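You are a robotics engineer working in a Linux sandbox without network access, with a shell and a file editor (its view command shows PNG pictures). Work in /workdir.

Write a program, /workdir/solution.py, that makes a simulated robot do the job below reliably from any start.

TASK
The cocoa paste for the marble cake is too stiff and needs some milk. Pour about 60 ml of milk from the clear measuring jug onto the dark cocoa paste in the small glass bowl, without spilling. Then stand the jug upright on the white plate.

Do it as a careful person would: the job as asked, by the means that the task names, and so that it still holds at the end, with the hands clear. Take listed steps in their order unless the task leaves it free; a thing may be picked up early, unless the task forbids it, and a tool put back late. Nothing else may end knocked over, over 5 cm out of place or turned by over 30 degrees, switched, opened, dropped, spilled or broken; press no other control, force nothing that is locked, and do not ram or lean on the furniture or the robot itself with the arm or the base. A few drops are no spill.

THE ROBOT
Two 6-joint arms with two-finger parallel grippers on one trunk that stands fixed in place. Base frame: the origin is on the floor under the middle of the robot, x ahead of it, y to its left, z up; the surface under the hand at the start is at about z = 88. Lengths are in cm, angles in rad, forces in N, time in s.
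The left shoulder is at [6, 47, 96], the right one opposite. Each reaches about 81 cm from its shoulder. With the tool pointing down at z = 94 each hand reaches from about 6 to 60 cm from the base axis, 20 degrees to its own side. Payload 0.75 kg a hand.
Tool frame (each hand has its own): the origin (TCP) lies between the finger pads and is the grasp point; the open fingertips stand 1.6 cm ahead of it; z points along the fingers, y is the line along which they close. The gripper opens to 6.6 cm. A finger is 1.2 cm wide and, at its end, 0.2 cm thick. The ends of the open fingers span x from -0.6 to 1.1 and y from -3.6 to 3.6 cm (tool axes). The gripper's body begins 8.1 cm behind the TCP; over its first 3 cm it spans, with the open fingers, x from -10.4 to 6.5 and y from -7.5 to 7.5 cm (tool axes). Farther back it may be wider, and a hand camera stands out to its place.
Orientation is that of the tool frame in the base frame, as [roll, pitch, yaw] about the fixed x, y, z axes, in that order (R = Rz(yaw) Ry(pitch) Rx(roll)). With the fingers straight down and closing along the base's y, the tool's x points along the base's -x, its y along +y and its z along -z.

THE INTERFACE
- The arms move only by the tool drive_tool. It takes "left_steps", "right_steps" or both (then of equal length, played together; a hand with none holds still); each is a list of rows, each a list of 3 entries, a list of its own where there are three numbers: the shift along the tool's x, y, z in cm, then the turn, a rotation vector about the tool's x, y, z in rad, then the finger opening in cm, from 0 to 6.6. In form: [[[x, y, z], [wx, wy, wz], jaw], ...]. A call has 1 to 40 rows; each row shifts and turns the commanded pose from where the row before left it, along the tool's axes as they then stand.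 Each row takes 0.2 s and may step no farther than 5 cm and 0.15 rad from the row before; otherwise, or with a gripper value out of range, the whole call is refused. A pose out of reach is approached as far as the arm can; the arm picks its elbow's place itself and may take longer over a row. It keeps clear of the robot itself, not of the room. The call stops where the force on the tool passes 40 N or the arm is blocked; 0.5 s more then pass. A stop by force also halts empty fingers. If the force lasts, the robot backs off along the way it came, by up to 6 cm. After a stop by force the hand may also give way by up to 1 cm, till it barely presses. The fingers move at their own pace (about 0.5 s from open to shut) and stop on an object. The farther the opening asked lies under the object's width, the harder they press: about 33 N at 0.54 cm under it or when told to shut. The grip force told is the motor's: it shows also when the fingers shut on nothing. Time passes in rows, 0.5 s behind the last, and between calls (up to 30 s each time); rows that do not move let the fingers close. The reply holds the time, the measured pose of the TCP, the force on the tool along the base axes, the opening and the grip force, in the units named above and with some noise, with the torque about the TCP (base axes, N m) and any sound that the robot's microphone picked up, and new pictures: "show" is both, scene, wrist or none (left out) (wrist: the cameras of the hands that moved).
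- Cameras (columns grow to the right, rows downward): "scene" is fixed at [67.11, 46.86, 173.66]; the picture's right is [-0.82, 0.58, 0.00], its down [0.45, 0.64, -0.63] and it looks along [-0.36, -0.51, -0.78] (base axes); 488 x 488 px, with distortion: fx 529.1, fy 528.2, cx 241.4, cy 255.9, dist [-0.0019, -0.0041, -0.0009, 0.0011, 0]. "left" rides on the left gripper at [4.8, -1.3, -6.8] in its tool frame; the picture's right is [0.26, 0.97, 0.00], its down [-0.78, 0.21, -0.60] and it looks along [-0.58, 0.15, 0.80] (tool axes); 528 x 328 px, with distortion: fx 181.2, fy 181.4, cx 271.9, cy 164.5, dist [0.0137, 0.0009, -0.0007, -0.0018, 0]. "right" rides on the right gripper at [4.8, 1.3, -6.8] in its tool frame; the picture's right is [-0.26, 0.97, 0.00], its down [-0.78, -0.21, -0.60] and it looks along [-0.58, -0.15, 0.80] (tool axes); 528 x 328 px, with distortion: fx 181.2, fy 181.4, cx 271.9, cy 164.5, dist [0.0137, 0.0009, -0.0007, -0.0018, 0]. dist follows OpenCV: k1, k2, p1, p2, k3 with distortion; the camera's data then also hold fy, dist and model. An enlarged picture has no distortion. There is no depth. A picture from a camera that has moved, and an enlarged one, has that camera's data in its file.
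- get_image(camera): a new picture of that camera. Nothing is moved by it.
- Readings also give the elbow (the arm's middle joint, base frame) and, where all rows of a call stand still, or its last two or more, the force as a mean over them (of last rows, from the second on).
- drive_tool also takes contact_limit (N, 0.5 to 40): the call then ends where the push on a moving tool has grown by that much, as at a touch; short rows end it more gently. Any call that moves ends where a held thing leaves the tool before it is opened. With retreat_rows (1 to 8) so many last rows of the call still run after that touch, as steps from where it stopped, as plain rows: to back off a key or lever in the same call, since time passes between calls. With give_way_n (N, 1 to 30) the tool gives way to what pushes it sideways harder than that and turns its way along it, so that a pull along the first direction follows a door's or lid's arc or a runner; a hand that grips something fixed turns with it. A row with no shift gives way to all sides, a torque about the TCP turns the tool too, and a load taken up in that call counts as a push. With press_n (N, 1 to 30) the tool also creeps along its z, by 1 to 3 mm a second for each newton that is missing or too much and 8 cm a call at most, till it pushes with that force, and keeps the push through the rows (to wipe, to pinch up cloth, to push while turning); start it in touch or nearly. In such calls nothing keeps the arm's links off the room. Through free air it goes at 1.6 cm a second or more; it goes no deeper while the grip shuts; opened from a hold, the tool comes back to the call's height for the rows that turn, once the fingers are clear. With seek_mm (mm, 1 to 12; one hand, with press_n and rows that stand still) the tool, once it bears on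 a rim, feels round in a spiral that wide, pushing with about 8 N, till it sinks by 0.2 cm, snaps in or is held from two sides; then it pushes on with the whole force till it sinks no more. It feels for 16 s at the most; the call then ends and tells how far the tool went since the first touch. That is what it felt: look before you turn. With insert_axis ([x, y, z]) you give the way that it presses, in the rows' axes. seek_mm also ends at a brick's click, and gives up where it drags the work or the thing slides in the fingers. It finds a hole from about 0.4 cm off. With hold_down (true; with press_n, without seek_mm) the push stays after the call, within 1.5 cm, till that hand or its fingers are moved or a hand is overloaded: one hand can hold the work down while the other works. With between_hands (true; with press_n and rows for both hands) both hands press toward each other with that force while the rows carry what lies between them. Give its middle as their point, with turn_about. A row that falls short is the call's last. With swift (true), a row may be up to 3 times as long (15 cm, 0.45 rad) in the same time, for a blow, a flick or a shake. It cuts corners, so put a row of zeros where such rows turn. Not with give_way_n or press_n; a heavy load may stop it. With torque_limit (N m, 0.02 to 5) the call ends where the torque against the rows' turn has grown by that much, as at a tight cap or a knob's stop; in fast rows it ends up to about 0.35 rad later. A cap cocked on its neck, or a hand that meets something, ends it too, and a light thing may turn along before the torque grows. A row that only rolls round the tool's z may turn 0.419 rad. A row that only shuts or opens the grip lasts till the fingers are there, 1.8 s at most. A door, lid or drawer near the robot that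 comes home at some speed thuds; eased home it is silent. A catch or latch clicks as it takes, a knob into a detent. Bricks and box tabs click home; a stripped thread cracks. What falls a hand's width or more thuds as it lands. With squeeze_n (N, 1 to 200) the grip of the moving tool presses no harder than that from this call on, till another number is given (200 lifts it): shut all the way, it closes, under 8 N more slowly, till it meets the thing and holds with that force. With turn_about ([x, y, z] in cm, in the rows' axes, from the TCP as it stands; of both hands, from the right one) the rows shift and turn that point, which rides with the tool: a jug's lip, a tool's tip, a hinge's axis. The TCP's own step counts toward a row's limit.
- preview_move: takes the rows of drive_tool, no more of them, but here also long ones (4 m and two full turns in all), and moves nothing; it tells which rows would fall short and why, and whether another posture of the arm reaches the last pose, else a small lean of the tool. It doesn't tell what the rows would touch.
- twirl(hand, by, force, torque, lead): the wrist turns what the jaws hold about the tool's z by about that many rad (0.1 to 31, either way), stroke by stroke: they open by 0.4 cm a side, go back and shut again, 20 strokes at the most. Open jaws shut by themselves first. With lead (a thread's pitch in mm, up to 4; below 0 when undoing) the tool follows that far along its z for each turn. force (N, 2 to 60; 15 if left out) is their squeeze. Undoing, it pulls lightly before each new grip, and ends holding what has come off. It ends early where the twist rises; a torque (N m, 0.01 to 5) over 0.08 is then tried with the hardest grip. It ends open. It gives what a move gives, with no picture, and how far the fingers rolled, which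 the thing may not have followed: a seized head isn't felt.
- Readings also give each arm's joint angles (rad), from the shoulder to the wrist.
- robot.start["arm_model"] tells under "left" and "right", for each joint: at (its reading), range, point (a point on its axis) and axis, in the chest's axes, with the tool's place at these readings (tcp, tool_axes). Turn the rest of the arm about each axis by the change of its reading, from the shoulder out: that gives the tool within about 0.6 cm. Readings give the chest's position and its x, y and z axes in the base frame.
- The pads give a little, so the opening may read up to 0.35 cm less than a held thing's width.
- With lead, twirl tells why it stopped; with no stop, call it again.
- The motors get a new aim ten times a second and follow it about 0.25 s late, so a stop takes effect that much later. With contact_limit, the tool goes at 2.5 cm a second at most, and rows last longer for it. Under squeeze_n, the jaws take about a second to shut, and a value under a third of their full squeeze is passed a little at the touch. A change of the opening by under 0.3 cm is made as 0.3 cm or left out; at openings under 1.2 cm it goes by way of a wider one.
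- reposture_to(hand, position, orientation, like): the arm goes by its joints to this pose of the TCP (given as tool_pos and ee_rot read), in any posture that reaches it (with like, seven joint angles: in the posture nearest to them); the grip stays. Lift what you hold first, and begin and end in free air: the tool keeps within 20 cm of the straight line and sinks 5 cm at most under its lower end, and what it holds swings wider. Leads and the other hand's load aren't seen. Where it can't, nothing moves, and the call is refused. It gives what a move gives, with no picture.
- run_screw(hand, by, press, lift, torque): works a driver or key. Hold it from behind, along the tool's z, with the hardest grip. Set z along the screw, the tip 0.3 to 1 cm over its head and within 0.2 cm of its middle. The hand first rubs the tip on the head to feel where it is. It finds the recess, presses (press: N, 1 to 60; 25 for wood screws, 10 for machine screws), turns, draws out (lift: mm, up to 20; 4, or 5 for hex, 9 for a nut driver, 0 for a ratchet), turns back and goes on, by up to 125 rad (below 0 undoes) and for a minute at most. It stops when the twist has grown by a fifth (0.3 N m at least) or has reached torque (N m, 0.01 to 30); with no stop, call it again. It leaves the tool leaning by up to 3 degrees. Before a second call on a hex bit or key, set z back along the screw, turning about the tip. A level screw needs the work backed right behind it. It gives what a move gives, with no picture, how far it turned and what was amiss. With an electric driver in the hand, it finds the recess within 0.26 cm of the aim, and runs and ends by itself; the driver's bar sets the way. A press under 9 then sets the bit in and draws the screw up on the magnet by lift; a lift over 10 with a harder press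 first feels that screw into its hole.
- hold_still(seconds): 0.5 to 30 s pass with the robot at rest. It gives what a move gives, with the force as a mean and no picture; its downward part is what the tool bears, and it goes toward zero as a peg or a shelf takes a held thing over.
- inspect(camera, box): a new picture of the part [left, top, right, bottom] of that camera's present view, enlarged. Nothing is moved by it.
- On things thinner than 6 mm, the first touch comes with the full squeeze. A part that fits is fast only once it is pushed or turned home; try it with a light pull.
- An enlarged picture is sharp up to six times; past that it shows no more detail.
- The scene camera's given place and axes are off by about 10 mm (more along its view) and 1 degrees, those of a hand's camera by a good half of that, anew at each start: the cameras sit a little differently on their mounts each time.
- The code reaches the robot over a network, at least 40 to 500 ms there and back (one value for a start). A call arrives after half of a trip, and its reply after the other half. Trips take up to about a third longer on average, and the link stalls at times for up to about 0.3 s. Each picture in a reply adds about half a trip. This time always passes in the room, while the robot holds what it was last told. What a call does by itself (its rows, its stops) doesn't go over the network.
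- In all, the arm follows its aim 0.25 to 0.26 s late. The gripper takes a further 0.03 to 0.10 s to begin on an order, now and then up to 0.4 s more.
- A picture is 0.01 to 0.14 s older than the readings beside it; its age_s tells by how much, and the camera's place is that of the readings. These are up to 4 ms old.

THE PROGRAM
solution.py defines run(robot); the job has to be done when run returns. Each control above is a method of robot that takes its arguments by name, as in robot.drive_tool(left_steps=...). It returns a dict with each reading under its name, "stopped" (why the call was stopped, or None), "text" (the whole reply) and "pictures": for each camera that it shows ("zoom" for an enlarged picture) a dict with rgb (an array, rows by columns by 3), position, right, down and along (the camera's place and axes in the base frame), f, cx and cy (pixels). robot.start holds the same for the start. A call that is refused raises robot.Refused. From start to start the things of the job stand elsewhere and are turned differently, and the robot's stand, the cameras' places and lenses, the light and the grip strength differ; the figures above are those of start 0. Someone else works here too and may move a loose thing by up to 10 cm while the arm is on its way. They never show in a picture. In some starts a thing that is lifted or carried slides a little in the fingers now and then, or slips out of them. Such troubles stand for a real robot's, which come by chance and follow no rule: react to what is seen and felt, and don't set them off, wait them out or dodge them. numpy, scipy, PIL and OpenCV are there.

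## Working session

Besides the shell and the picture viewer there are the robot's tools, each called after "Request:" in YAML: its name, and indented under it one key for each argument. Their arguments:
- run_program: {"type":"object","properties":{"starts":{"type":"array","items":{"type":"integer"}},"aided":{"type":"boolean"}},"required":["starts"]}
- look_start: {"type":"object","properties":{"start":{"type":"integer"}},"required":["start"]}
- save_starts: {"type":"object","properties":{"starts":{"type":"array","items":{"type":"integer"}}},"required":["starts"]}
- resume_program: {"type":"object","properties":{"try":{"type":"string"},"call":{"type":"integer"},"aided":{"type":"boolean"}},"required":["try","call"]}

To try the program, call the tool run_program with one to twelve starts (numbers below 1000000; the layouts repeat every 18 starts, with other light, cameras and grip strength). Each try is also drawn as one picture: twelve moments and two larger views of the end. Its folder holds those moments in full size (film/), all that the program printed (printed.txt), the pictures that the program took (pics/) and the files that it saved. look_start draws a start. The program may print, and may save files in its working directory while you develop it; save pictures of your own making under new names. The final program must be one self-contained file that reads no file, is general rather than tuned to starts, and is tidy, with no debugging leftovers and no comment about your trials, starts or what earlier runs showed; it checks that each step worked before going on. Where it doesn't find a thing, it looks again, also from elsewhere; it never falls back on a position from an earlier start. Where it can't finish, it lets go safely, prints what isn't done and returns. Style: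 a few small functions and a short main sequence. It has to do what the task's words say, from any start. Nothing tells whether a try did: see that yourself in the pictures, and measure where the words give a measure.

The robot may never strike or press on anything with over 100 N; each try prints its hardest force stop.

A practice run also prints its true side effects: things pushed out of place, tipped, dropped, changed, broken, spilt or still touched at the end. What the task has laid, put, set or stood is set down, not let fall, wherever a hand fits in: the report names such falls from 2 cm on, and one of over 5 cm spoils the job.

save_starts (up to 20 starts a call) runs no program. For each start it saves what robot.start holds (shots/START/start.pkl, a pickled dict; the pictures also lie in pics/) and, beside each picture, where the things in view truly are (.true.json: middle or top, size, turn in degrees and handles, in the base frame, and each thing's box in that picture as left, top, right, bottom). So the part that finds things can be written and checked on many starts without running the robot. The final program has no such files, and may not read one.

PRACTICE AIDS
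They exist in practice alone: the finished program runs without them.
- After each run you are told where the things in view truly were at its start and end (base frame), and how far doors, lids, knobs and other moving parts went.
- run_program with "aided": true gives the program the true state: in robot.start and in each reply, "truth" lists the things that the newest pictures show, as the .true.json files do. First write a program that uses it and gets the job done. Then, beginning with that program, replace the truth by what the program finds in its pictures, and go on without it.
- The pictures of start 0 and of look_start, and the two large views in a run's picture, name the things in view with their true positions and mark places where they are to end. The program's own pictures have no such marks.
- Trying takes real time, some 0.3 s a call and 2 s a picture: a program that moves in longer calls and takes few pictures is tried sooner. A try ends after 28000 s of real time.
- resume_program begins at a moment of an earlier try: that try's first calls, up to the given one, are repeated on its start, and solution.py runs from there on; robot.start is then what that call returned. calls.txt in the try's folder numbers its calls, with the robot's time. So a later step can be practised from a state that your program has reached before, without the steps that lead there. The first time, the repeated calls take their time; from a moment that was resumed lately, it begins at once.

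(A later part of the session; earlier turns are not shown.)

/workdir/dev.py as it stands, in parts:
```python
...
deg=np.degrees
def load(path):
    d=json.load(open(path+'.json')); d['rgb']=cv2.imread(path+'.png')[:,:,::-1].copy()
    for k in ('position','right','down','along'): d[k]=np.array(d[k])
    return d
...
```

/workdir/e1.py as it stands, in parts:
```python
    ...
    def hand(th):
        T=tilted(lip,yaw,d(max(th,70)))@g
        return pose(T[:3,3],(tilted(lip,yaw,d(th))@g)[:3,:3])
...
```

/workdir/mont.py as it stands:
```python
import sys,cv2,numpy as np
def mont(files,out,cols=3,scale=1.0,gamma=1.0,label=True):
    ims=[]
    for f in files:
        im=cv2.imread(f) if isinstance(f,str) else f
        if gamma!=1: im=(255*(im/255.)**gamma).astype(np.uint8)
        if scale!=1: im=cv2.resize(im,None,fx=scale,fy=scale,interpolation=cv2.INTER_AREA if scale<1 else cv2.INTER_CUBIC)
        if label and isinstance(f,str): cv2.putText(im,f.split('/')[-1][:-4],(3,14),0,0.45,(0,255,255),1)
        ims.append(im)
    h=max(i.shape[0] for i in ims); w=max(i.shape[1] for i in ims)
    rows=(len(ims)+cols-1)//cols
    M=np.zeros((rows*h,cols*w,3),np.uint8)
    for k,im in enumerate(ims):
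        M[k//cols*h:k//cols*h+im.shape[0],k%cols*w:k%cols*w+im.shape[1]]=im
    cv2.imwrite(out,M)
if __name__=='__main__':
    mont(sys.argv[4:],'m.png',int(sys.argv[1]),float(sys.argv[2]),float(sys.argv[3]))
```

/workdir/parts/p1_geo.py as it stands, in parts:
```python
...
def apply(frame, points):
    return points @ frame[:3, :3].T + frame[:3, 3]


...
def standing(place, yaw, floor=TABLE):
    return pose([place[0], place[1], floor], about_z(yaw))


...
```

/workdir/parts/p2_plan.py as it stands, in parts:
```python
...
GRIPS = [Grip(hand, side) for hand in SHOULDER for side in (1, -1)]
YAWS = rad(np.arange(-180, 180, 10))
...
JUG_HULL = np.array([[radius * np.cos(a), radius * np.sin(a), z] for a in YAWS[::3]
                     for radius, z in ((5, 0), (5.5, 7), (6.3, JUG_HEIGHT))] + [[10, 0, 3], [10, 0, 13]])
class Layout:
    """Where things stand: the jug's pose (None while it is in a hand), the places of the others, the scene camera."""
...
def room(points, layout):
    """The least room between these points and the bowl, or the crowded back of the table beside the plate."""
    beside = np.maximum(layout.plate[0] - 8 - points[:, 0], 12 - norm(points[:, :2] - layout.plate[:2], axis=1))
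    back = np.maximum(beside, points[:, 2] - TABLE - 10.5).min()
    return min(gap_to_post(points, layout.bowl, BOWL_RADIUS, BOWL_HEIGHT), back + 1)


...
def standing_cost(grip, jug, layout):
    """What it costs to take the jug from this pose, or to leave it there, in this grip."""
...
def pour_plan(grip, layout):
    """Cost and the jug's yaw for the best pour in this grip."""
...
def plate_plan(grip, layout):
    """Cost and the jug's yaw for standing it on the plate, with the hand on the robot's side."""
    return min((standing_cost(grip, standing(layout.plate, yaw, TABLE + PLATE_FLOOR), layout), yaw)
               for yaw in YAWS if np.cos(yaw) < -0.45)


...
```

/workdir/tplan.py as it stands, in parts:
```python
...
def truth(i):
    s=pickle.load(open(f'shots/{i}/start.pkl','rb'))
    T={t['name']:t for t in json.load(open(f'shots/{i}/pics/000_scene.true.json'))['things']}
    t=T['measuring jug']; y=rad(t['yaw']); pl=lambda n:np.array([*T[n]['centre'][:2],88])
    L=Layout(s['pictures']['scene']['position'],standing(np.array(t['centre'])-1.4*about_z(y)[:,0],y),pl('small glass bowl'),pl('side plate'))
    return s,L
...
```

```bash
cd /workdir && cat parts/p3_vision.py parts/p4_arm.py dev.py tplan.py
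```

```text
# ---------------------------------------------------------------- fitting outlines to pictures

GLASS, WHITE = 0, 1
RANDOM = np.random.default_rng(0)


def slope(image):
    smooth = cv2.GaussianBlur(image.astype(np.float32), (0, 0), 0.7)
    return cv2.Sobel(smooth, -1, 1, 0, scale=1 / 8) + 1j * cv2.Sobel(smooth, -1, 0, 1, scale=1 / 8)


def blurred(field, width):
    return cv2.GaussianBlur(field.real, (0, 0), width) + 1j * cv2.GaussianBlur(field.imag, (0, 0), width)


class View:
    """A picture without distortion and the edges in it. A pixel is the complex number column + 1j * row.

    An outline is a list of (curve, kind). A GLASS curve matches any faint line; a WHITE one matches an edge
    that has the brighter side on its left.
    """

    def __init__(self, picture):
        self.rgb, self.f, self.centre = picture["rgb"], picture["f"], picture["cx"] + 1j * picture["cy"]
        self.eye = np.array(picture["position"], float)
        self.axes = np.column_stack([picture["right"], picture["down"], picture["along"]])
        self.white = self.rgb.min(axis=2)
        faint, bold = slope(np.log(self.rgb.mean(axis=2) + 20)), slope((self.white / 255) ** 2)
        self.edges = np.array([faint ** 2 / (abs(faint) ** 2 + 0.03 ** 2), bold / (abs(bold) + 0.04)])
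        self.edges[:, [0, -1]] = self.edges[:, :, [0, -1]] = 0

    def pixels(self, points):
        local = (points - self.eye) @ self.axes
        return self.centre + self.f * (local[..., 0] + 1j * local[..., 1]) / np.maximum(local[..., 2], 1)

    def cells(self, pixels):
        rows, columns = self.white.shape
        return (pixels.imag + 0.5).clip(0, rows - 1).astype(int), (pixels.real + 0.5).clip(0, columns - 1).astype(int)

    def pieces(self, outline):
        """The outline's short pieces in the picture: their middles, normals, weights and kinds."""
        ends = [self.pixels(curve) for curve, _ in outline]
        steps = np.hstack([np.diff(end) for end in ends]) + 1e-9
        kinds = np.hstack([np.full(curve.shape[-2] - 1, kind) for curve, kind in outline])
        middles = np.hstack([end[..., :-1] for end in ends]) + steps / 2
        return middles, -1j * steps / abs(steps), np.minimum(abs(steps), 8) * (1 + kinds), kinds

    def matcher(self, blur):
        """A function that tells how well pieces with these middles, normals and kinds lie on edges, up to 1."""
        fields = np.array([blurred(field, blur) for field in self.edges])
        return lambda middles, normals, kinds: (fields[(kinds, *self.cells(middles))] / normals ** (2 - kinds)).real

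    def profiles(self, middles, normals, kinds, offsets):
        """The same match, unblurred, at these offsets across each piece."""
        at = middles[:, None] + normals[:, None] * offsets
        both = [sum(cv2.remap(part, np.float32(at.real + side * normals.imag[:, None]),
                              np.float32(at.imag - side * normals.real[:, None]), cv2.INTER_LINEAR) * factor
                    for part, factor in ((field.real, 1), (field.imag, 1j)) for side in (-1, 1)) for field in self.edges]
        return (np.where(kinds[:, None] == GLASS, *both) / (2 * normals ** (2 - kinds))[:, None]).real.clip(0)

    def support(self, outline):
        """For each kind, the share of the outline that lies on an edge."""
        middles, normals, weights, kinds = self.pieces(outline)
        found = self.profiles(middles, normals, kinds, np.arange(-1.5, 2)).max(axis=1)
        return [np.sum((found * weights)[kinds == k]) / max(np.sum(weights[kinds == k]), 1) for k in (GLASS, WHITE)]


def fit(view, model, size, blurs=(8, 4, 2)):
    """The numbers, each expected within about 1 of zero, for which the outline model(numbers) fits the view best."""
    def linear(x):
        middles, *rest = view.pieces(model(x))
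        return middles, *rest, np.array([view.pieces(model(x + 0.02 * e))[0] - middles for e in np.eye(size)]) / 0.02

    x, scatter = np.zeros(size), np.eye(size)
    for blur in blurs:
        middles, normals, weights, kinds, moves = linear(x)
        match, centre = view.matcher(blur), x
        for _ in range(5):
            tries = RANDOM.multivariate_normal(x, scatter, 500)
            scores = blur * match(middles + (tries - centre) @ moves, normals, kinds) @ weights
            best = tries[np.argsort(8 * (tries ** 2).sum(axis=1) - scores)[:40]]
            x, scatter = best.mean(axis=0), 0.8 * np.atleast_2d(np.cov(best.T)) + 0.3 * scatter
    offsets = np.arange(-6, 6.1, 0.5)
    for width in (2.0, 1.4, 1.0):
        middles, normals, weights, kinds, moves = linear(x)
        across, centre = (moves / normals).real.T, x
        profiles = view.profiles(middles, normals, kinds, offsets) ** 2 + 1e-6
        for _ in range(12):
            near = profiles * np.exp(-0.5 * ((offsets - (across @ (x - centre))[:, None]) / width) ** 2) + 1e-12
            trust = 0.1 * weights * near.sum(axis=1) / width ** 3
            aims = near @ offsets / near.sum(axis=1) + across @ centre
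            x = np.linalg.solve(across.T * trust @ across + np.eye(size), across.T @ (trust * aims))
    return x


# ---------------------------------------------------------------- the things' outlines

MILK_FLOOR, MILK_RADIUS, FLARE, WALL = 0.18, 4.8, 0.065, 0.25
HANDLE = np.array([[5.9, 13.26], [7.69, 13.37], [8.18, 13.3], [8.64, 13.11], [9.03, 12.81], [9.33, 12.42],
                   [9.52, 11.96], [9.58, 11.47], [9.26, 3.55]])
HANDLE_FLAT, HANDLE_ROUND = 0.6, 0.45
BEAD_RADIUS, BEAD_HEIGHT, BEAD_ROUND = 8.05, 8.6, 0.4
FINGER = np.array([[1.36, 1.5, -1.4], [0.74, 0.1, 1.7], [-0.14, 0.04, 1.7], [-1.71, 0.47, -2.9]])


def unit(vectors):
    return vectors / norm(vectors, axis=-1, keepdims=True)


def ring(radius, height, count=60):
    angles = np.linspace(0, 2 * np.pi, count + 1)
    return np.column_stack([radius * np.cos(angles), radius * np.sin(angles), np.full(count + 1, height)])


def evenly(curve, count):
    lengths = np.r_[0, np.cumsum(norm(np.diff(curve, axis=0), axis=1))]
    return np.column_stack([np.interp(np.linspace(0, lengths[-1], count), lengths, part) for part in curve.T])


def milk_surface(up, ml):
    """The edge of the milk's surface in the jug's frame, where up is the upward direction."""
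    heights = np.linspace(0, JUG_HEIGHT, 800)
    radii, lean = MILK_RADIUS + FLARE * heights, max(norm(up[:2]), 0.003)

    def surplus(level):
        wet = ((level - up[2] * heights) / lean / radii).clip(-1, 1)
        return np.mean(radii ** 2 * (np.arccos(-wet) + wet * np.sqrt(1 - wet ** 2))) * JUG_HEIGHT - max(ml, 3)

    level = brentq(surplus, -7, 16, xtol=1e-5)
    angles = bearing(-up) + np.arccos(np.clip(-level / lean / MILK_RADIUS, -1, 1)) * np.linspace(-1, 1, 90)
    outward = np.column_stack([np.cos(angles), np.sin(angles), 0 * angles])
    foot, wall = MILK_RADIUS * outward, FLARE * outward + [0, 0, 1]
    edge = foot + wall * np.minimum((level - foot @ up) / np.maximum(wall @ up, 0.01), JUG_HEIGHT)[:, None]
    return evenly(np.vstack([edge, edge[:1]]), 71) + [0, 0, MILK_FLOOR]


def handle_outline(eye):
    """Down one side of the flat, rounded handle as the eye sees it, round its end and up the other side."""
    spine = np.insert(evenly(HANDLE, 26), 1, 0, axis=1)
    sides = unit(np.cross(np.gradient(spine, axis=0), spine - eye))
    turn = np.linspace(0, np.pi, 9)[1:-1, None]
    end = np.cos(turn) * sides[-1] + np.sin(turn) * unit(np.cross(spine[-1] - eye, sides[-1]))
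    normals = np.vstack([sides, end, -sides[::-1]])
    flat = np.tanh(4 * normals) * [0, HANDLE_FLAT, 0]
    return np.vstack([spine, np.tile(spine[-1], (7, 1)), spine[::-1]]) + HANDLE_ROUND * normals + flat


def jug_glass(eye):
    """The rim, the foot, the handle and the wall's sides as the eye sees them, all in the jug's frame."""
    from_spout = np.abs(np.linspace(-np.pi, np.pi, 81))
    rim = ring(JUG_RADIUS + 1.24 * np.exp(-(from_spout / 0.303) ** 1.76), JUG_HEIGHT, 80)
    graze = np.arccos(np.clip((MILK_RADIUS + FLARE * eye[2]) / norm(eye[:2]), -1, 1))
    wall = np.linspace([MILK_RADIUS, 0, 0], [MILK_RADIUS + FLARE * 13, 0, 13], 16)
    sides = [(wall + [out, 0, 0]) @ about_z(bearing(eye) + side * graze).T for side in (1, -1) for out in (0, WALL)]
    return [rim, ring(MILK_RADIUS + WALL, 0.2, 36), handle_outline(eye), *sides]


def jug_outline(view, jug, ml, up):
    glass = [(apply(jug, curve), GLASS) for curve in jug_glass(apply(inv(jug), view.eye))]
    return glass + [(apply(jug, milk_surface(up @ jug[:3, :3], ml)), WHITE)]


def bowl_outline(view, place):
    """Both sides of the thick bead round the bowl's rim."""
    bead = ring(BEAD_RADIUS, BEAD_HEIGHT, 70) + place
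    sides = BEAD_ROUND * unit(np.cross(np.gradient(bead, axis=0), bead - view.eye))
    return [(bead + sides, GLASS), (bead - sides, GLASS)]


def plate_outline(view, place):
    return [(ring(PLATE_RADIUS, PLATE_HEIGHT) + place, WHITE)]


def finger_outline(tool, gap):
    finger = evenly(FINGER + [0, gap / 2, 0], 50)
    return [(apply(tool, finger * [1, -1, 1]), WHITE), (apply(tool, finger[::-1]), WHITE)]
# ---------------------------------------------------------------- moving an arm

class Arm:
    """One arm. tool is the pose that it reads and aim the one that it was told; the soft joints keep them apart."""

    def __init__(self, robot, hand):
        self.robot, self.hand, self.jaw = robot, hand, OPEN
        self.read(robot.start)
        self.aim = self.tool

    def read(self, reply):
        axes = Rotation.from_euler("xyz", reply[self.hand + "_ee_rot"]).as_matrix()
        self.tool, self.gap = pose(reply[self.hand + "_tool_pos"], axes), reply[self.hand + "_finger_gap"]

    def drive(self, aims):
        """Play one row for each pose. Tells whether all of them ran."""
        for first in range(0, len(aims), 40):
            part = aims[first:first + 40]
            steps = [inv(a) @ b for a, b in zip([self.aim] + part, part)]
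            rows = [[step[:3, 3].tolist(), turn_of(step[:3, :3]).tolist(), self.jaw] for step in steps]
            reply = self.robot.drive_tool(**{self.hand + "_steps": rows})
            self.read(reply)
            self.aim = self.tool if reply["stopped"] else part[-1]
            if reply["stopped"]:
                print("STOP", reply["stopped"])
                return False
        return True

    def follow(self, path, pace):
        """Go along a path, starting and ending gently, by at most pace cm or a like turn in a row."""
        marks = np.linspace(0, 1, 41)
        tools = [path(u) for u in marks]
        efforts = [max(norm((b - a)[:3, 3]), 30 * norm(turn_of(a[:3, :3].T @ b[:3, :3])),
                       20 * abs(wrapped(joints(self.hand, b) - joints(self.hand, a))).max())
                   for a, b in zip(tools, tools[1:])]
        total = np.r_[0, np.cumsum(efforts)] / pace
        shares = np.linspace(0, 1, int(1.5 * total[-1]) + 3)[1:]
        return self.drive([path(u) for u in np.interp(shares ** 2 * (3 - 2 * shares) * total[-1], total, marks)])

    def set_jaw(self, opening):
        self.jaw = opening
        self.drive([self.aim] * 4)
import pickle,json,time,sys,glob,os
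for _p in sorted(glob.glob('/workdir/parts/p*.py')): exec(compile(open(_p).read(),_p,'exec'))
from mont import mont
np.set_printoptions(precision=2,suppress=True,linewidth=200)
deg=np.degrees
def load(path):
    d=json.load(open(path+'.json')); d['rgb']=cv2.imread(path+'.png')[:,:,::-1].copy()
    for k in ('position','right','down','along'): d[k]=np.array(d[k])
    return d
def overlay(view,outline,s=1.6,gamma=.7,text=''):
    im=cv2.resize((255*(view.rgb[:,:,::-1]/255)**gamma).astype(np.uint8),None,fx=s,fy=s,interpolation=cv2.INTER_CUBIC)
    for c,k in outline:
        for u in view.pixels(c):
            if abs(u)<3000: cv2.circle(im,(int(((u.real+.5)*s-.5)*16),int(((u.imag+.5)*s-.5)*16)),16,[(0,255,0),(255,0,255)][k],-1,cv2.LINE_AA,4)
    cv2.putText(im,text,(3,16),0,0.55,(0,255,255),1,cv2.LINE_AA)
    return im
def jug_true(t):
    y=rad(t['yaw']); return standing(np.array(t['centre'])-1.4*about_z(y)[:,0],y)
def zooms(): return [pickle.load(open(f'/workdir/data/z{i}.pkl','rb')) for i in range(18)]
import pickle,time,sys,json,numpy as np
exec(open('parts/p1_geo.py').read()+open('parts/p2_plan.py').read())
np.set_printoptions(precision=1,suppress=True)
def truth(i):
    s=pickle.load(open(f'shots/{i}/start.pkl','rb'))
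    T={t['name']:t for t in json.load(open(f'shots/{i}/pics/000_scene.true.json'))['things']}
    t=T['measuring jug']; y=rad(t['yaw']); pl=lambda n:np.array([*T[n]['centre'][:2],88])
    L=Layout(s['pictures']['scene']['position'],standing(np.array(t['centre'])-1.4*about_z(y)[:,0],y),pl('small glass bowl'),pl('side plate'))
    return s,L
def sim(L,paths=True):
    s=''; n=0; grip=None
    def way(h,a,b,load=None):
        if not paths: return ''
        try: p=passage(h,a,b,L,load); return ''
        except Trouble: return ' NOWAY'
    for poured in (False,True):
        R=Routes(L,poured)
        for k in range(6):
            if grip is None:
                grip=R.first_grip(); n+=1; s+=' %s%+d(%.1f)'%(grip.hand[0],grip.side,standing_cost(grip,L.jug,L))
                g=in_hand(grip.side); tool=L.jug@g; load=apply(inv(g),JUG_HULL); h=grip.hand
                s+=way(h,parked(h),tool@STAND_OFF); L.jug=None
            rest=R.resting_pose(grip)
            if rest is None: break
            s+=way(h,tool,rest@g,load); J=L.jug=rest; s+=' >[%.0f,%.0f,%.0f](%.1f)'%(J[0,3],J[1,3],np.degrees(bearing(J[:3,0])),standing_cost(grip,J,L)); grip=None
        else: raise Trouble('loop')
        if not poured:
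            c,yaw=pour_plan(grip,L); t2=pouring(L.bowl,yaw,0)@g; s+=way(h,tool,t2,load); tool=t2
            s+=' POUR(%.1f y%.0f d%.0f w%.1f)'%(c,np.degrees(yaw),max(norm(wrist_of(h,pouring(L.bowl,yaw,t)@g)) for t in rad([0,50,80])),watching_cost(grip,pouring(L.bowl,yaw,rad(75)),L))
        else:
            c,yaw=plate_plan(grip,L); t2=standing(L.plate,yaw,88.6)@g; s+=way(h,tool,t2,load); s+=' PLATE(%.1f y%.0f)'%(c,np.degrees(yaw))
    return n,s
if __name__=='__main__':
  for i in range(int(sys.argv[1]),int(sys.argv[2])):
    s,L=truth(i); t0=time.time()
    try: print(i,*sim(L),'%.1fs'%(time.time()-t0))
    except Trouble as e: print(i,'FAIL',e)
```

```bash
cd /workdir && cat t9.py; echo ------; cat t8.py; echo ------; cat t7.py; echo -----; cat cal2.py; echo ----; cat e2.py; echo; cat t6.py; echo ----; cat t5.py
```

```text
from dev import *
out=[]
def tool_of(s,h): return pose(s[h+'_tool_pos'],Rotation.from_euler('xyz',s[h+'_ee_rot']).as_matrix())
for h in ('left','right'):
    ims=[pickle.load(open(f'shots/{i}/start.pkl','rb')) for i in range(58)]
    print(h,np.array([[s['pictures'][h][k] for k in ('f','cx','cy')]+list(apply(inv(tool_of(s,h)),s['pictures'][h]['position']))+list(s['pictures'][h]['along']@tool_of(s,h)[:3,:3])+list(s['pictures'][h]['dist']) for s in ims[:8]]))
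    for i in (3,9,22):
        s=ims[i]; v=View(s['pictures'][h]); T=tool_of(s,h)
        o=[(apply(T,np.array([[x,sg*3.3,z] for x,z in [(.6,1.6),(-.6,1.6),(0,0)]])),1) for sg in (1,-1)]
        out.append(overlay(v,o,1.25,.5))
mont(out,'m.png',3)
------
from dev import *
for i in range(58):
    s=pickle.load(open(f'shots/{i}/start.pkl','rb')); T={t['name']:t for t in json.load(open(f'shots/{i}/pics/000_scene.true.json'))['things']}
    v=View(s['pictures']['scene']); t0=time.time(); line=f'{i:2d} '
    P=search(v,[(PLATE_RADIUS,PLATE_HEIGHT,WHITE)],[])
    J=search(v,[(4.9,1.6,WHITE),(4.9,1.6,WHITE),(JUG_RADIUS,JUG_HEIGHT,GLASS)],[(P[0],13)])
    B=search(v,[(BEAD_RADIUS,BEAD_HEIGHT,GLASS)],[(P[0],14),(J[0],11)])
    for r,tr in ((P,T['side plate']['centre']),(J,jug_true(T['measuring jug'])[:3,3]),(B,T['small glass bowl']['centre'])):
        e=norm(r[0][:2]-tr[:2]); line+='| %4.1f%s %.2f %.2f %s'%(e,'!!' if e>5 else '  ',r[1],r[2],r[3][:2])
    print(line,'%.2f'%(time.time()-t0))
------
exec(open('dev.py').read())
Z=zooms(); C=pickle.load(open('data/cal.pkl','rb')); out=[]; out2=[]; R=[]
for i,z in enumerate(Z):
    v=View(z['measuring jug']); J0=C[i][0]; ray=unit(J0[:3,3]+[0,0,7]-v.eye)
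    def st(x): return pose(x[:3]*0.3+ray*x[3]*2)@J0@pose([0,0,7],turned(x[4:7]*rad([.7,.7,2])))@pose([0,0,-7]),115+25*x[7]
    J,ml=st(fit(v,lambda x:jug_outline(v,*st(x)),8)); sh=jug_true(z['truth']['measuring jug'])[:3,3]-J[:3,3]
    row=[]
    for name,fn,o_ in (('small glass bowl',bowl_outline,out),('side plate',plate_outline,out2)):
        v=View(z[name]); v.eye+=sh; P=np.array([*z['truth'][name]['centre'][:2],88]); ray=unit(P-v.eye)
        pl=lambda x:P+[.7*x[0],.7*x[1],0]+ray*x[2]*2
        x=fit(v,lambda x:fn(v,pl(x)),3); o=fn(v,pl(x)); o_.append(overlay(v,o,1.3,text=str(i))); row+=[*(pl(x)-P),max(v.support(o))]
    print(i,sh,'%.0f'%ml,np.array(row)); R.append(row)
print(np.mean(R,0),np.std(R,0))
mont(out[:6]+out2[:3],'m.png',3)
-----
from dev import *
from scipy.optimize import least_squares
items=[]
for i in range(12):
    L=pickle.load(open(f'runs/012_start{i}/log.pkl','rb'))
    for h in SHOULDER:
        for g in (3.6,1.8):
            d=L[h,g]; v=View(d['pic']); v.eye=apply(inv(d['tool']),v.eye); v.axes=d['tool'][:3,:3].T@v.axes
            grey=v.rgb.mean(2); th=0.55*np.median(grey[150:200,255:285]) ; m=(cv2.GaussianBlur(grey,(0,0),.7)<th).astype(np.uint8); m[:95]=0
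            cs=sorted(cv2.findContours(m,cv2.RETR_EXTERNAL,cv2.CHAIN_APPROX_NONE)[0],key=cv2.contourArea)[-2:]
            F=[]
            for c in sorted(cs,key=lambda c:c[:,0,0].mean()):
                c=c[:,0]; z=c[:,0]+1j*c[:,1]; sg=-1 if c[:,0].mean()<270 else 1
                k=np.argmin(c[:,1]+sg*0.6*c[:,0]); z=np.roll(z,-k)
                if sg==1: z=np.r_[z[:1],z[:0:-1]]
                F.append((sg,z[0],z[8:60:4],z[-20:-110:-6]))
            items.append((i*2+(h=='right'),v,d['gap'],F))
def geo(s,sg,gap):
    P=np.array([[s[3],s[4],-1.5],[s[0],s[1],s[2]],[s[5],s[7],1.6],[s[6],s[8],-3]]); return (P+[0,gap/2,0])*[1,sg,1]
def res(p):
    s=p[:9]; M=p[9:].reshape(-1,6); R=[(M/[.3,.3,.4,.004,.004,.004]).ravel(),[(s[2]-1.6)/.01,(s[0]-s[5]-1.2)/.1,(s[0]+s[5])/.1]]
    for k,v,gap,F in items:
        for sg,tip,outer,inner in F:
            u=v.pixels((geo(s,sg,gap)-v.eye-M[k,:3])@turned(M[k,3:])+v.eye)
            R+=[[(u[1]-tip).real*.5,(u[1]-tip).imag*.5],((outer-u[0])/(u[1]-u[0])*abs(u[1]-u[0])).imag,((inner-u[2])/(u[3]-u[2])*abs(u[3]-u[2])).imag]
    return np.concatenate(R)
sc=np.r_[np.ones(9),np.tile([1,1,1,.03,.03,.03],24)]
r=least_squares(res,np.r_[.6,.2,1.6,1.9,1.3,-.6,-1.8,0,.3,np.zeros(24*6)],x_scale=sc,max_nfev=25)
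print(r.x[:9],r.cost)
r=least_squares(res,r.x,x_scale=sc,loss='soft_l1',max_nfev=25)
print(r.x[:9],np.median(abs(r.fun[150:])),np.percentile(abs(r.fun[150:]),90)); M=r.x[9:].reshape(-1,6); print(M[:,:3],M[::2].mean(0),M[1::2].mean(0),M[:,:3].std(0),deg(M[:,3:].std(0)))
pickle.dump(M,open('data/mounts.pkl','wb'))

out=[]
for k,v,gap,F in items[:24:3]:
    v.eye=v.eye+M[k,:3]; v.axes=turned(M[k,3:])@v.axes
    im=overlay(v,[(evenly(geo(r.x,sg,gap),60),1) for sg in (1,-1)],1.2)
    for sg,tip,o,i in F:
        for u in [tip,*o,*i]: cv2.circle(im,(int(u.real*1.2),int(u.imag*1.2)),1,(0,255,0),-1)
    out.append(im)
mont(out,'m.png',3)
----
import pickle
def run(robot):
    log={}
    for h in SHOULDER:
        a=Arm(robot,h); a.follow(swing(h,a.aim,parked(h)),4)
        print(h,a.tool[:3,3]-a.aim[:3,3],joints(h,a.tool))
        for g in (3.6,1.8):
            a.set_jaw(g); log[h,g]=dict(pic=robot.inspect(camera=h,box=[0,0,528,328])['pictures']['zoom'],tool=a.tool,gap=a.gap)
    log['scene']=robot.inspect(camera='scene',box=[0,0,488,488])['pictures']['zoom']
    pickle.dump(log,open('log.pkl','wb'))

from dev import *
Z=zooms(); C=pickle.load(open('data/cal.pkl','rb')); out=[]
def unroll(v,J,a0,span,z0,z1,r0,s):
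    a=a0+np.arange(-span,span,1/s)/5.2; z=np.arange(z1,z0,-1/s); A,Zz=np.meshgrid(a,z); r=r0+0.065*Zz
    u=v.pixels(apply(J,np.stack([r*np.cos(A),r*np.sin(A),Zz],-1)))
    im=cv2.remap((255*(v.rgb[:,:,::-1]/255)**.7).astype(np.uint8),np.float32(u.real),np.float32(u.imag),cv2.INTER_CUBIC)
    for h in np.arange(np.ceil(z0*2)/2,z1,.5):
        y=int((z1-h)*s); cv2.line(im,(0,y),(10 if h%1 else 20,y),(0,255,0),1)
        if h%1==0: cv2.putText(im,'%d'%h,(22,y+4),0,.4,(0,255,0),1)
    return im
for i in (2,3,8,7):
    v=View(Z[i]['measuring jug']); J=C[i][0]; out.append(unroll(v,J,rad(-90),3.5,-1.2,14.9,5.05,55))
for i in (1,4,6,11):
    v=View(Z[i]['measuring jug']); J=C[i][0]; out.append(unroll(v,J,bearing(apply(inv(J),v.eye)),1.9,-1.5,3,4.8,100))
mont(out,'m.png',4)
for h in np.arange(1,14.5,.5): print(h,round(np.pi*((4.8+.065*h)**3-4.8**3)/(3*.065)),end='; ')
----
from dev import *
import dev
# initial fits for tilted + hand views
out=[]; data=[]
def fitjug(v,J0,ml0,pos,depth,turn,dml,blurs=(16,8,4,2)):
    ray=unit(apply(J0,np.array([0,0,7.]))-v.eye)
    def st(x): return pose(x[:3]*pos+ray*x[3]*depth)@J0@pose([0,0,7],turned(x[4:7]*rad(turn)))@pose([0,0,-7]),ml0+dml*x[7]
    x=fit(v,lambda x:jug_outline(v,*st(x)),8,blurs); return st(x)
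def tilted(c,yaw,t): return pose(c,about_z(rad(yaw))@about_y(-rad(t)))@pose([-1,0,-7.2])
J=tilted([50.6,-5.5,106.6],42,67); ml=100
for n in (22,28,34,40,46,52,58,64):
    v=View(load(f'runs/008_start9/pics/0{n}_zoom'))
    J,ml=fitjug(v,J,ml,1.2 if n==22 else .5,2,[3,3,3],15); o=jug_outline(v,J,ml)
    print(n,J[:3,3],'tilt %.1f ml %.0f'%(deg(np.arccos(J[2,2])),ml),np.array(v.support(o))); data.append((f'runs/008_start9/pics/0{n}_zoom',J,ml)); out.append(overlay(v,o,1.2))
t=[t for t in json.load(open('shots/5/pics/000_scene.true.json'))['things'] if t['name']=='measuring jug'][0]
J=jug_true(t); ml=130
for n in ('007','012','016'):
    v=View(load(f'runs/009_start5/pics/{n}_zoom'))
    J,ml=fitjug(v,J,ml,1,.1,[3,3,4],10); o=jug_outline(v,J,ml)
    print(n,J[:3,3],'tilt %.1f yaw %.1f ml %.0f'%(deg(np.arccos(J[2,2])),deg(bearing(J[:3,0])),ml),np.array(v.support(o)),t); data.append((f'runs/009_start5/pics/{n}_zoom',J,ml)); out.append(overlay(v,o,1.1))
pickle.dump(data,open('data/fit3.pkl','wb'))
mont(out[:1]+out[2:3]+out[4:],'m.png',3)
```

View /workdir/start0/pics/000_scene.png

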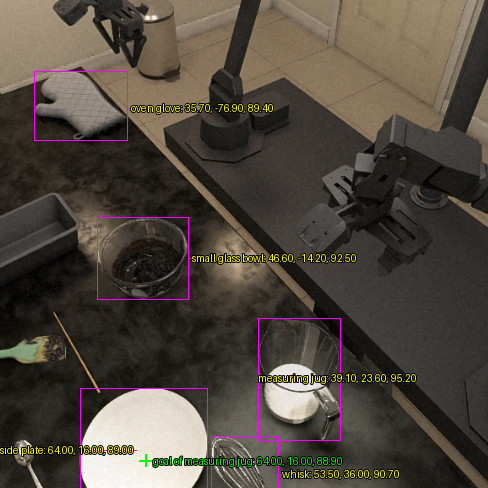

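```bash
cd /workdir && python3 tplan.py 0 18; cat shots/0/pics/000_scene.true.json | head -c 3000; cat runs/009_start5/pics/007_zoom.json; ls runs
```

```text
0 3  l-1(0.2) >[35,5,120](0.3) r-1(0.5) POUR(0.6 y160 d45 w0.6) >[39,11,-180](0.0) l+1(0.0) PLATE(1.2 y-150) 2.0s
1 3  l-1(0.0) >[35,1,110](0.1) r-1(0.6) POUR(0.6 y170 d37 w0.6) >[35,1,140](0.0) l+1(0.3) PLATE(1.5 y-150) 1.4s
2 1  r-1(0.0) POUR(0.9 y170 d48 w0.6) PLATE(3.1 y150) 1.1s
3 2  l-1(1.0) >[35,-10,90](0.2) r-1(0.2) POUR(3.8 y110 d42 w2.7) PLATE(3.1 y150) 1.1s
4 2  l-1(0.1) >[39,17,140](0.3) l+1(0.5) POUR(0.7 y-160 d51 w0.6) PLATE(1.5 y-150) 1.2s
5 3  l+1(0.1) >[39,8,140](0.4) r-1(0.2) POUR(0.7 y160 d45 w0.7) >[39,8,140](0.2) l+1(0.4) PLATE(1.8 y-150) 1.5s
6 2  r+1(0.9) POUR(1.0 y-70 d37 w1.0) >[35,8,-90](0.0) l+1(0.5) PLATE(1.5 y-150) 1.3s
7 2  r-1(0.1) POUR(0.6 y170 d44 w0.6) >[37,9,-180](0.0) l+1(0.0) PLATE(1.5 y-150) 1.5s
8 2  l-1(0.1) POUR(3.5 y50 d54 w2.9) >[38,15,140](0.4) l+1(0.5) PLATE(1.3 y-150) 1.3s
9 4  l-1(0.0) >[35,10,130](0.4) l+1(0.7) >[35,10,-90](0.2) r+1(0.2) POUR(1.2 y-120 d51 w0.6) >[35,10,-90](0.2) l+1(0.2) PLATE(1.2 y-150) 1.9s
10 3  l+1(0.0) >[41,13,-180](0.0) r-1(0.1) POUR(0.6 y160 d34 w0.6) >[41,13,-180](0.1) l+1(0.0) PLATE(1.5 y-150) 2.0s
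11 1  l+1(0.8) POUR(1.2 y-160 d53 w0.8) PLATE(1.3 y-150) 0.9s
12 FAIL no grip on the handle leads on from here
13 3  l-1(0.1) >[31,9,130](0.5) r-1(0.5) POUR(0.6 y-180 d47 w0.6) >[31,13,-170](0.0) l+1(0.3) PLATE(1.2 y-150) 1.6s
14 2  r-1(1.9) POUR(2.0 y120 d50 w1.5) >[40,1,-180](0.0) l+1(0.0) PLATE(1.8 y-150) 1.5s
15 2  r+1(1.0) POUR(1.0 y-70 d37 w1.0) >[35,6,-100](0.3) l+1(0.1) PLATE(1.5 y-150) 1.2s
16 3  l+1(0.0) >[34,16,-170](0.2) r-1(0.1) POUR(0.7 y160 d38 w0.7) >[34,16,-170](0.1) l+1(0.2) PLATE(1.2 y-150) 1.8s
17 3  l-1(0.0) >[35,-1,110](0.3) r-1(0.2) POUR(0.6 y150 d37 w0.6) >[39,9,-180](0.0) l+1(0.0) PLATE(1.5 y-150) 1.7s
{"time_s": 0.0, "things": [{"name": "measuring jug", "centre": [39.1, 23.6, 95.2], "size": [17.3, 12.0, 14.5], "yaw": 83.0, "tilt": 0, "foot_top_z": [88.0, 102.5], "handles": [[40.0, 31.5, 96.0]], "box": [258, 318, 340, 440]}, {"name": "small glass bowl", "centre": [46.6, -14.2, 92.5], "size": [17.1, 17.1, 9.0], "yaw": -17.0, "tilt": 0, "foot_top_z": [88.0, 97.0], "box": [97, 217, 188, 299]}, {"name": "side plate", "centre": [64.0, 16.0, 89.0], "size": [20.0, 19.7, 2.0], "yaw": -90.0, "tilt": 0, "foot_top_z": [88.0, 90.0], "box": [80, 388, 207, 512]}, {"name": "oven glove", "centre": [35.7, -76.9, 89.4], "size": [29.2, 18.0, 2.8], "yaw": -86.0, "tilt": 0, "foot_top_z": [88.0, 90.8], "box": [34, 71, 127, 140]}, {"name": "whisk", "centre": [53.5, 36.0, 90.7], "size": [28.9, 5.6, 5.3], "yaw": -87.0, "tilt": 0, "foot_top_z": [88.0, 93.3], "handles": [[52.9, 44.0, 89.4]], "box": [211, 436, 278, 512]}, {"name": "pastry brush", "centre": [63.0, -44.5, 88.6], "size": [20.6, 3.6, 1.1], "yaw": -2.0, "tilt": 0, "foot_top_z": [88.0, 89.1], "handles": [[59.1, -44.4, 88.5]]}]}{"position": [26.22, 25.77, 98.64], "right": [0.9477, 0.2312, -0.2197], "down": [0.1749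, 0.1993, 0.9642], "along": [0.2667, -0.9523, 0.1484], "f": 183.8, "cx": 265.4, "cy": 164.3, "age_s": 0.04}002_start1
003_start8
004_start0
004_start1
004_start2
004_start3
004_start4
004_start5
004_start6
004_start7
004_start8
005_start10
005_start11
005_start12
005_start13
005_start14
005_start15
005_start16
005_start17
005_start9
006_start9
007_start14
007_start9
008_start9
009_start5
012_start0
012_start1
012_start10
012_start11
012_start2
012_start3
012_start4
012_start5
012_start6
012_start7
012_start8
012_start9
```

```bash
cd /workdir && python3 mont.py 3 1.1 0.7 shots/12/pics/000_scene.png shots/30/pics/000_scene.png shots/48/pics/000_scene.png && python3 - <<'E'
import json,numpy as np
for i in range(18):
    T={}
    for s in (i,i+18,i+36):
        for c in ('scene','left','right'):
            for t in json.load(open(f'shots/{s}/pics/000_{c}.true.json'))['things']: T[t['name']]=t
    p=np.array(T['side plate']['centre'])
    print(i,p[:2],{n[:7]:(int(t['centre'][0]-p[0]),int(t['centre'][1]-p[1]),int(t['yaw'])) for n,t in T.items() if n!='side plate'})
E
```

```text
0 [64. 16.] {'measuri': (-24, 7, 83), 'small g': (-17, -30, -17), 'oven gl': (-28, -92, -86), 'whisk': (-10, 20, -87), 'pastry ': (-1, -60, -2)}Traceback (most recent call last):
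  File "<stdin>", line 8, in <module>
KeyError: 'yaw'
```

View /workdir/m.png

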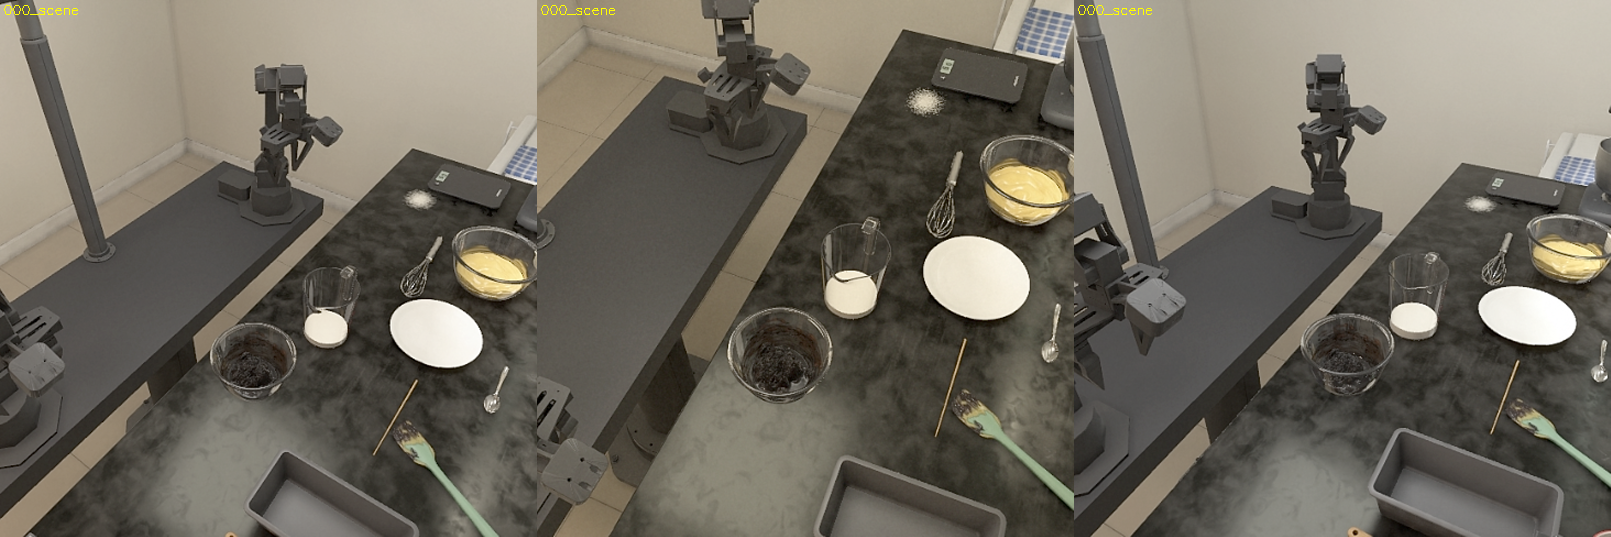

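```bash
cd /workdir && cat > t10.py <<'E'
from dev import *
import tplan
for i in (12,):
    s,L0=tplan.truth(i); L=Layout(L0.eye,L0.jug,L0.bowl,L0.plate)
    print({g:(round(standing_cost(g,L.jug,L),1),np.round(pour_plan(g,L),1),np.round(plate_plan(g,L),1)) for g in GRIPS})
    for x in range(36,54,3):
        row=''
        for y in range(0,36,4):
            best=(np.inf,'')
            for yaw in YAWS:
                J=standing([x,y],yaw)
                if room(apply(J,JUG_HULL[-2:]),L)<3 or min(norm(J[:3,3]-L.bowl),norm(J[:3,3]-L.plate))<17.5: continue
                a=standing_cost(GRIPS[1],J,L)
                if a==np.inf: continue
                for g in GRIPS:
                    if g!=GRIPS[1]: best=min(best,(a+standing_cost(g,J,L),'%s%+d %4d'%(g.hand[0],g.side,deg(yaw))))
            row+=' | %4.1f %8s'%best
        print(x,row)
# counter front edge by back-projection
for i in (12,30,48,0,2,5):
    s,L0=tplan.truth(i); print(i,L0.plate,L0.bowl,L0.jug[:3,3])
E
python3 t10.py
python3 - <<'E'
import json,numpy as np
for i in range(18):
    T={}
    for s in (i,i+18,i+36):
        for c in ('scene','left','right'):
            for t in json.load(open(f'/workdir/shots/{s}/pics/000_{c}.true.json'))['things']: T[t['name']]=t
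    p=np.array(T['side plate']['centre'])
    print(i,p[:2],' '.join('%s(%d,%d,%d)'%(n[:7],t['centre'][0]-p[0],t['centre'][1]-p[1],t.get('yaw',0)) for n,t in T.items() if n!='side plate' and 'centre' in t and abs(t['centre'][1]-p[1])<45 and t['centre'][0]<p[0]+5))
E
```

```text
{Grip(hand='left', side=1): (inf, array([ inf, -3.1]), array([ 1.2, -2.4])), Grip(hand='left', side=-1): (0.0, array([ inf, -3.1]), array([ inf, -3.1])), Grip(hand='right', side=1): (inf, array([ 2.3, -2.1]), array([ inf, -3.1])), Grip(hand='right', side=-1): (inf, array([ inf, -3.1]), array([ inf, -3.1]))}
36  |  inf          |  inf          |  1.1 r-1  130 |  1.0 l+1  130 |  0.9 l+1  140 |  0.9 l+1  150 |  0.9 l+1  150 |  0.9 l+1  160 |  1.0 l+1  160
39  |  inf          |  inf          |  1.3 r-1  130 |  1.2 l+1  130 |  0.9 l+1  140 |  0.8 l+1  150 |  0.8 l+1  150 |  0.8 l+1  160 |  0.8 l+1  160
42  |  inf          |  inf          |  1.6 r-1  130 |  1.6 l+1  140 |  0.9 l+1  140 |  0.8 l+1  150 |  0.7 l+1  150 |  0.7 l+1  160 |  0.7 l+1  160
45  |  inf          |  inf          |  2.2 r-1  130 |  2.2 l+1  140 |  1.3 l+1  140 |  0.9 l+1  150 |  0.7 l+1  150 |  0.6 l+1  160 |  0.6 l+1  160
48  |  inf          |  inf          |  3.1 r-1  130 |  3.8 l+1  140 |  2.5 l+1  140 |  1.2 l+1  150 |  0.8 l+1  150 |  0.7 l+1  160 |  0.6 l+1  160
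51  |  inf          |  inf          |  inf          |  inf          |  inf          |  2.3 l+1  150 |  1.6 l+1  150 |  0.9 l+1  160 |  0.7 l+1  160
12 [69. 21. 88.] [ 42.9 -12.   88. ] [48.3  8.3 88. ]
30 [69. 21. 88.] [ 42.9 -12.   88. ] [48.3  8.3 88. ]
48 [69. 21. 88.] [ 42.9 -12.   88. ] [48.3  8.3 88. ]
0 [64. 16. 88.] [ 46.6 -14.2  88. ] [38.9 22.2 88. ]
2 [64.  1. 88.] [ 51.4 -30.8  88. ] [37.9 -5.4 88. ]
5 [69. 11. 88.] [44.  -9.8 88. ] [38.7 11.9 88. ]
0 [64. 16.] measuri(-24,7,83) small g(-17,-30,-17) whisk(-10,20,-87)
1 [64.  6.] measuri(-24,-3,78) small g(-28,-26,-79) whisk(-10,20,-87)
2 [64.  1.] measuri(-27,-6,-176) small g(-12,-31,-74) whisk(-10,20,-87)
3 [64.  1.] measuri(-28,-7,-3) small g(-14,-29,-111) whisk(-10,20,-87)
4 [64.  6.] measuri(-28,12,84) small g(-25,-11,-178) whisk(-10,20,-87)
5 [69. 11.] measuri(-31,0,-173) small g(-25,-20,-45)
6 [64.  6.] measuri(-26,0,-75) small g(-25,-25,71) whisk(-10,20,-87)
7 [64.  6.] measuri(-32,7,-176) small g(-20,-22,-173) whisk(-10,20,-87)
8 [64. 11.] measuri(-25,5,110) small g(-29,-21,127) whisk(-10,20,-87)
9 [64. 16.] measuri(-19,-4,92) small g(-21,-30,-102)
10 [64.  6.] measuri(-30,5,-97) small g(-31,-27,-81) whisk(-10,20,-87)
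11 [64. 11.] measuri(-23,3,-98) small g(-23,-17,-172) whisk(-10,20,-87)
12 [69. 21.] measuri(-20,-11,89) small g(-26,-33,-16)
13 [64. 16.] measuri(-32,-2,73) small g(-21,-25,155) whisk(-10,20,-87)
14 [69. 11.] measuri(-25,6,-174) small g(-12,-29,-143)
15 [64.  6.] measuri(-27,-1,-80) small g(-27,-25,4) whisk(-10,20,-87)
16 [64. 16.] measuri(-28,0,-115) small g(-29,-30,122) whisk(-10,20,-87)
17 [64.  6.] measuri(-25,3,22) small g(-25,-27,159) whisk(-10,20,-87)
```

```bash
cd /workdir && cat e1.py | head -40; python3 - <<'E'
import pickle
z=pickle.load(open('/workdir/data/z0.pkl','rb'))
for k,v in z.items():
    if 'rgb' in v: print(k,v['rgb'].shape,v['f'],v['cx'],v['cy'],v['along'])
L=pickle.load(open('/workdir/runs/012_start0/log.pkl','rb'))
print(L['scene']['rgb'].shape,L['scene']['f'],L['left',3.6]['pic']['rgb'].shape)
import collections
print(collections.Counter((tuple(pickle.load(open(f'/workdir/shots/{i}/start.pkl','rb'))['pictures'][c]['rgb'].shape) for i in range(58) for c in ('scene','left'))))
E
cat runs/008_start9/calls.txt | cut -c1-220 | head -40; ls runs/008_start9
```

```text
def run(robot):
    a=Arm(robot,'left'); b=Arm(robot,'right'); log=[]
    def keep(tag,r,arm=a):
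        for n,p in r['pictures'].items(): log.append(dict(tag=tag,cam=n,pic=p,tool=arm.meas(),hold=a.meas(),gap=arm.r[arm.hand+'_finger_gap'],truth=r.get('truth')))
    full=lambda h:robot.inspect(camera=h,box=[0,0,528,328])
    J=jug_true(robot.start); d=np.radians
    B=np.array([t for t in robot.start['truth'] if t['name']=='small glass bowl'][0]['centre'])
    g=graspR(d(28),1,9.4,8,0); G=J@g
    P=G@pose([0,0,-8]); H=pose(P[:3,3]*[1,1,0]+[0,0,113],P[:3,:3])
    a.go(H,jaw=3.6); keep('high',full('left')); a.go(P); settle(a,P); keep('pre8',full('left'))
    P=G@pose([0,0,-4]); a.go(pose(P[:3,3]-a.meas()[:3,3])@a.cmd,v=1.5); settle(a,P); keep('pre4',full('left'))
    a.go(pose(G[:3,3]-P[:3,3])@a.cmd,v=1.5); settle(a,G,1); keep('at',full('left')); a.rep('at')
    a.play([a.cmd]*4,jaw=0);keep('shut',full('left'))
    a.go(pose([0,0,18])@G,v=1.5,show='both'); a.rep('lifted');keep('lifted',full('left'))
    v=B-SH['left']; yaw=np.arctan2(v[1],v[0])-d(90); lip=np.array([B[0],B[1],103])
    def hand(th):
        T=tilted(lip,yaw,d(max(th,70)))@g
        return pose(T[:3,3],(tilted(lip,yaw,d(th))@g)[:3,:3])
    tgt=lip+6*rz(yaw)[:,0]+[0,0,0]
    V=lookpose('right',tgt,yaw-d(100),d(42),27); print(V[:3,3],ik('right',V))
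    b.go(pose([0,0,5])@V); b.go(V,show='wrist'); cam=b.r['pictures']['right']; keep('bowl',full('right'),b)
    a.go(hand(0),v=2,w=0.06,show='scene'); a.rep('over')
    def look(tag):
        keep(tag,zoom(robot,tgt+[0,0,3],11,'right',cam),b); keep(tag,zoom(robot,tgt+[0,0,4],14))
    keep('full0',full('right'),b); look('0')
    a.play([hand(t) for t in np.linspace(0,30,15)]);a.play([a.cmd]*8); look('30')
    a.play([hand(t) for t in np.linspace(30,58,15)]); a.play([a.cmd]*8); look('58')
    for th in [63,66,68,70,72,74]:
        a.go(hand(th),w=0.01)
        a.play([a.cmd]*15,show='scene');a.rep(str(th)); look(str(th))
    keep('full1',full('right'),b)
    robot.hold_still(seconds=15); look('74b')
    a.play([hand(t) for t in np.linspace(74,58,10)]); a.play([a.cmd]*8); look('58b')
    a.play([hand(t) for t in np.linspace(58,0,30)],show='both'); a.rep('0')
    a.play([a.cmd]*8); look('0b')
    pickle.dump(log,open('log.pkl','wb'))
measuring jug (488, 488, 3) 1692.1 53.4 -199.0 [-0.3608 -0.5127 -0.779 ]
small glass bowl (488, 488, 3) 2076.0 618.6 188.2 [-0.3608 -0.5127 -0.779 ]
side plate (488, 488, 3) 1565.5 533.0 -202.1 [-0.3608 -0.5127 -0.779 ]
(488, 488, 3) 526.8 (328, 528, 3)
Counter({(488, 488, 3): 58, (328, 528, 3): 58})
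1 3.9 s drive_tool
2 6.1 s drive_tool
3 7.3 s drive_tool
4 8.5 s drive_tool
5 11.1 s drive_tool
6 12.3 s drive_tool
7 13.3 s drive_tool
8 15.4 s drive_tool
9 20.0 s drive_tool
10 25.5 s drive_tool
11 30.3 s drive_tool
12 32.1 s drive_tool
13 39.1 s drive_tool
14 42.5 s drive_tool
15 42.8 s get_image
16 43.3 s inspect
17 45.8 s drive_tool
18 46.3 s inspect
19 46.8 s inspect
20 49.3 s drive_tool
21 49.6 s get_image
22 50.0 s inspect
23 52.6 s drive_tool
24 53.1 s inspect
25 53.6 s inspect
26 56.1 s drive_tool
27 56.5 s get_image
28 56.9 s inspect
29 59.4 s drive_tool
30 59.9 s inspect
31 60.3 s inspect
32 62.5 s drive_tool
33 62.8 s get_image
34 63.3 s inspect
35 65.8 s drive_tool
36 66.3 s inspect
37 66.8 s inspect
38 68.9 s drive_tool
39 69.3 s get_image
40 69.7 s inspect
calls.txt
film
film.png
pics
printed.txt
solution.py
```

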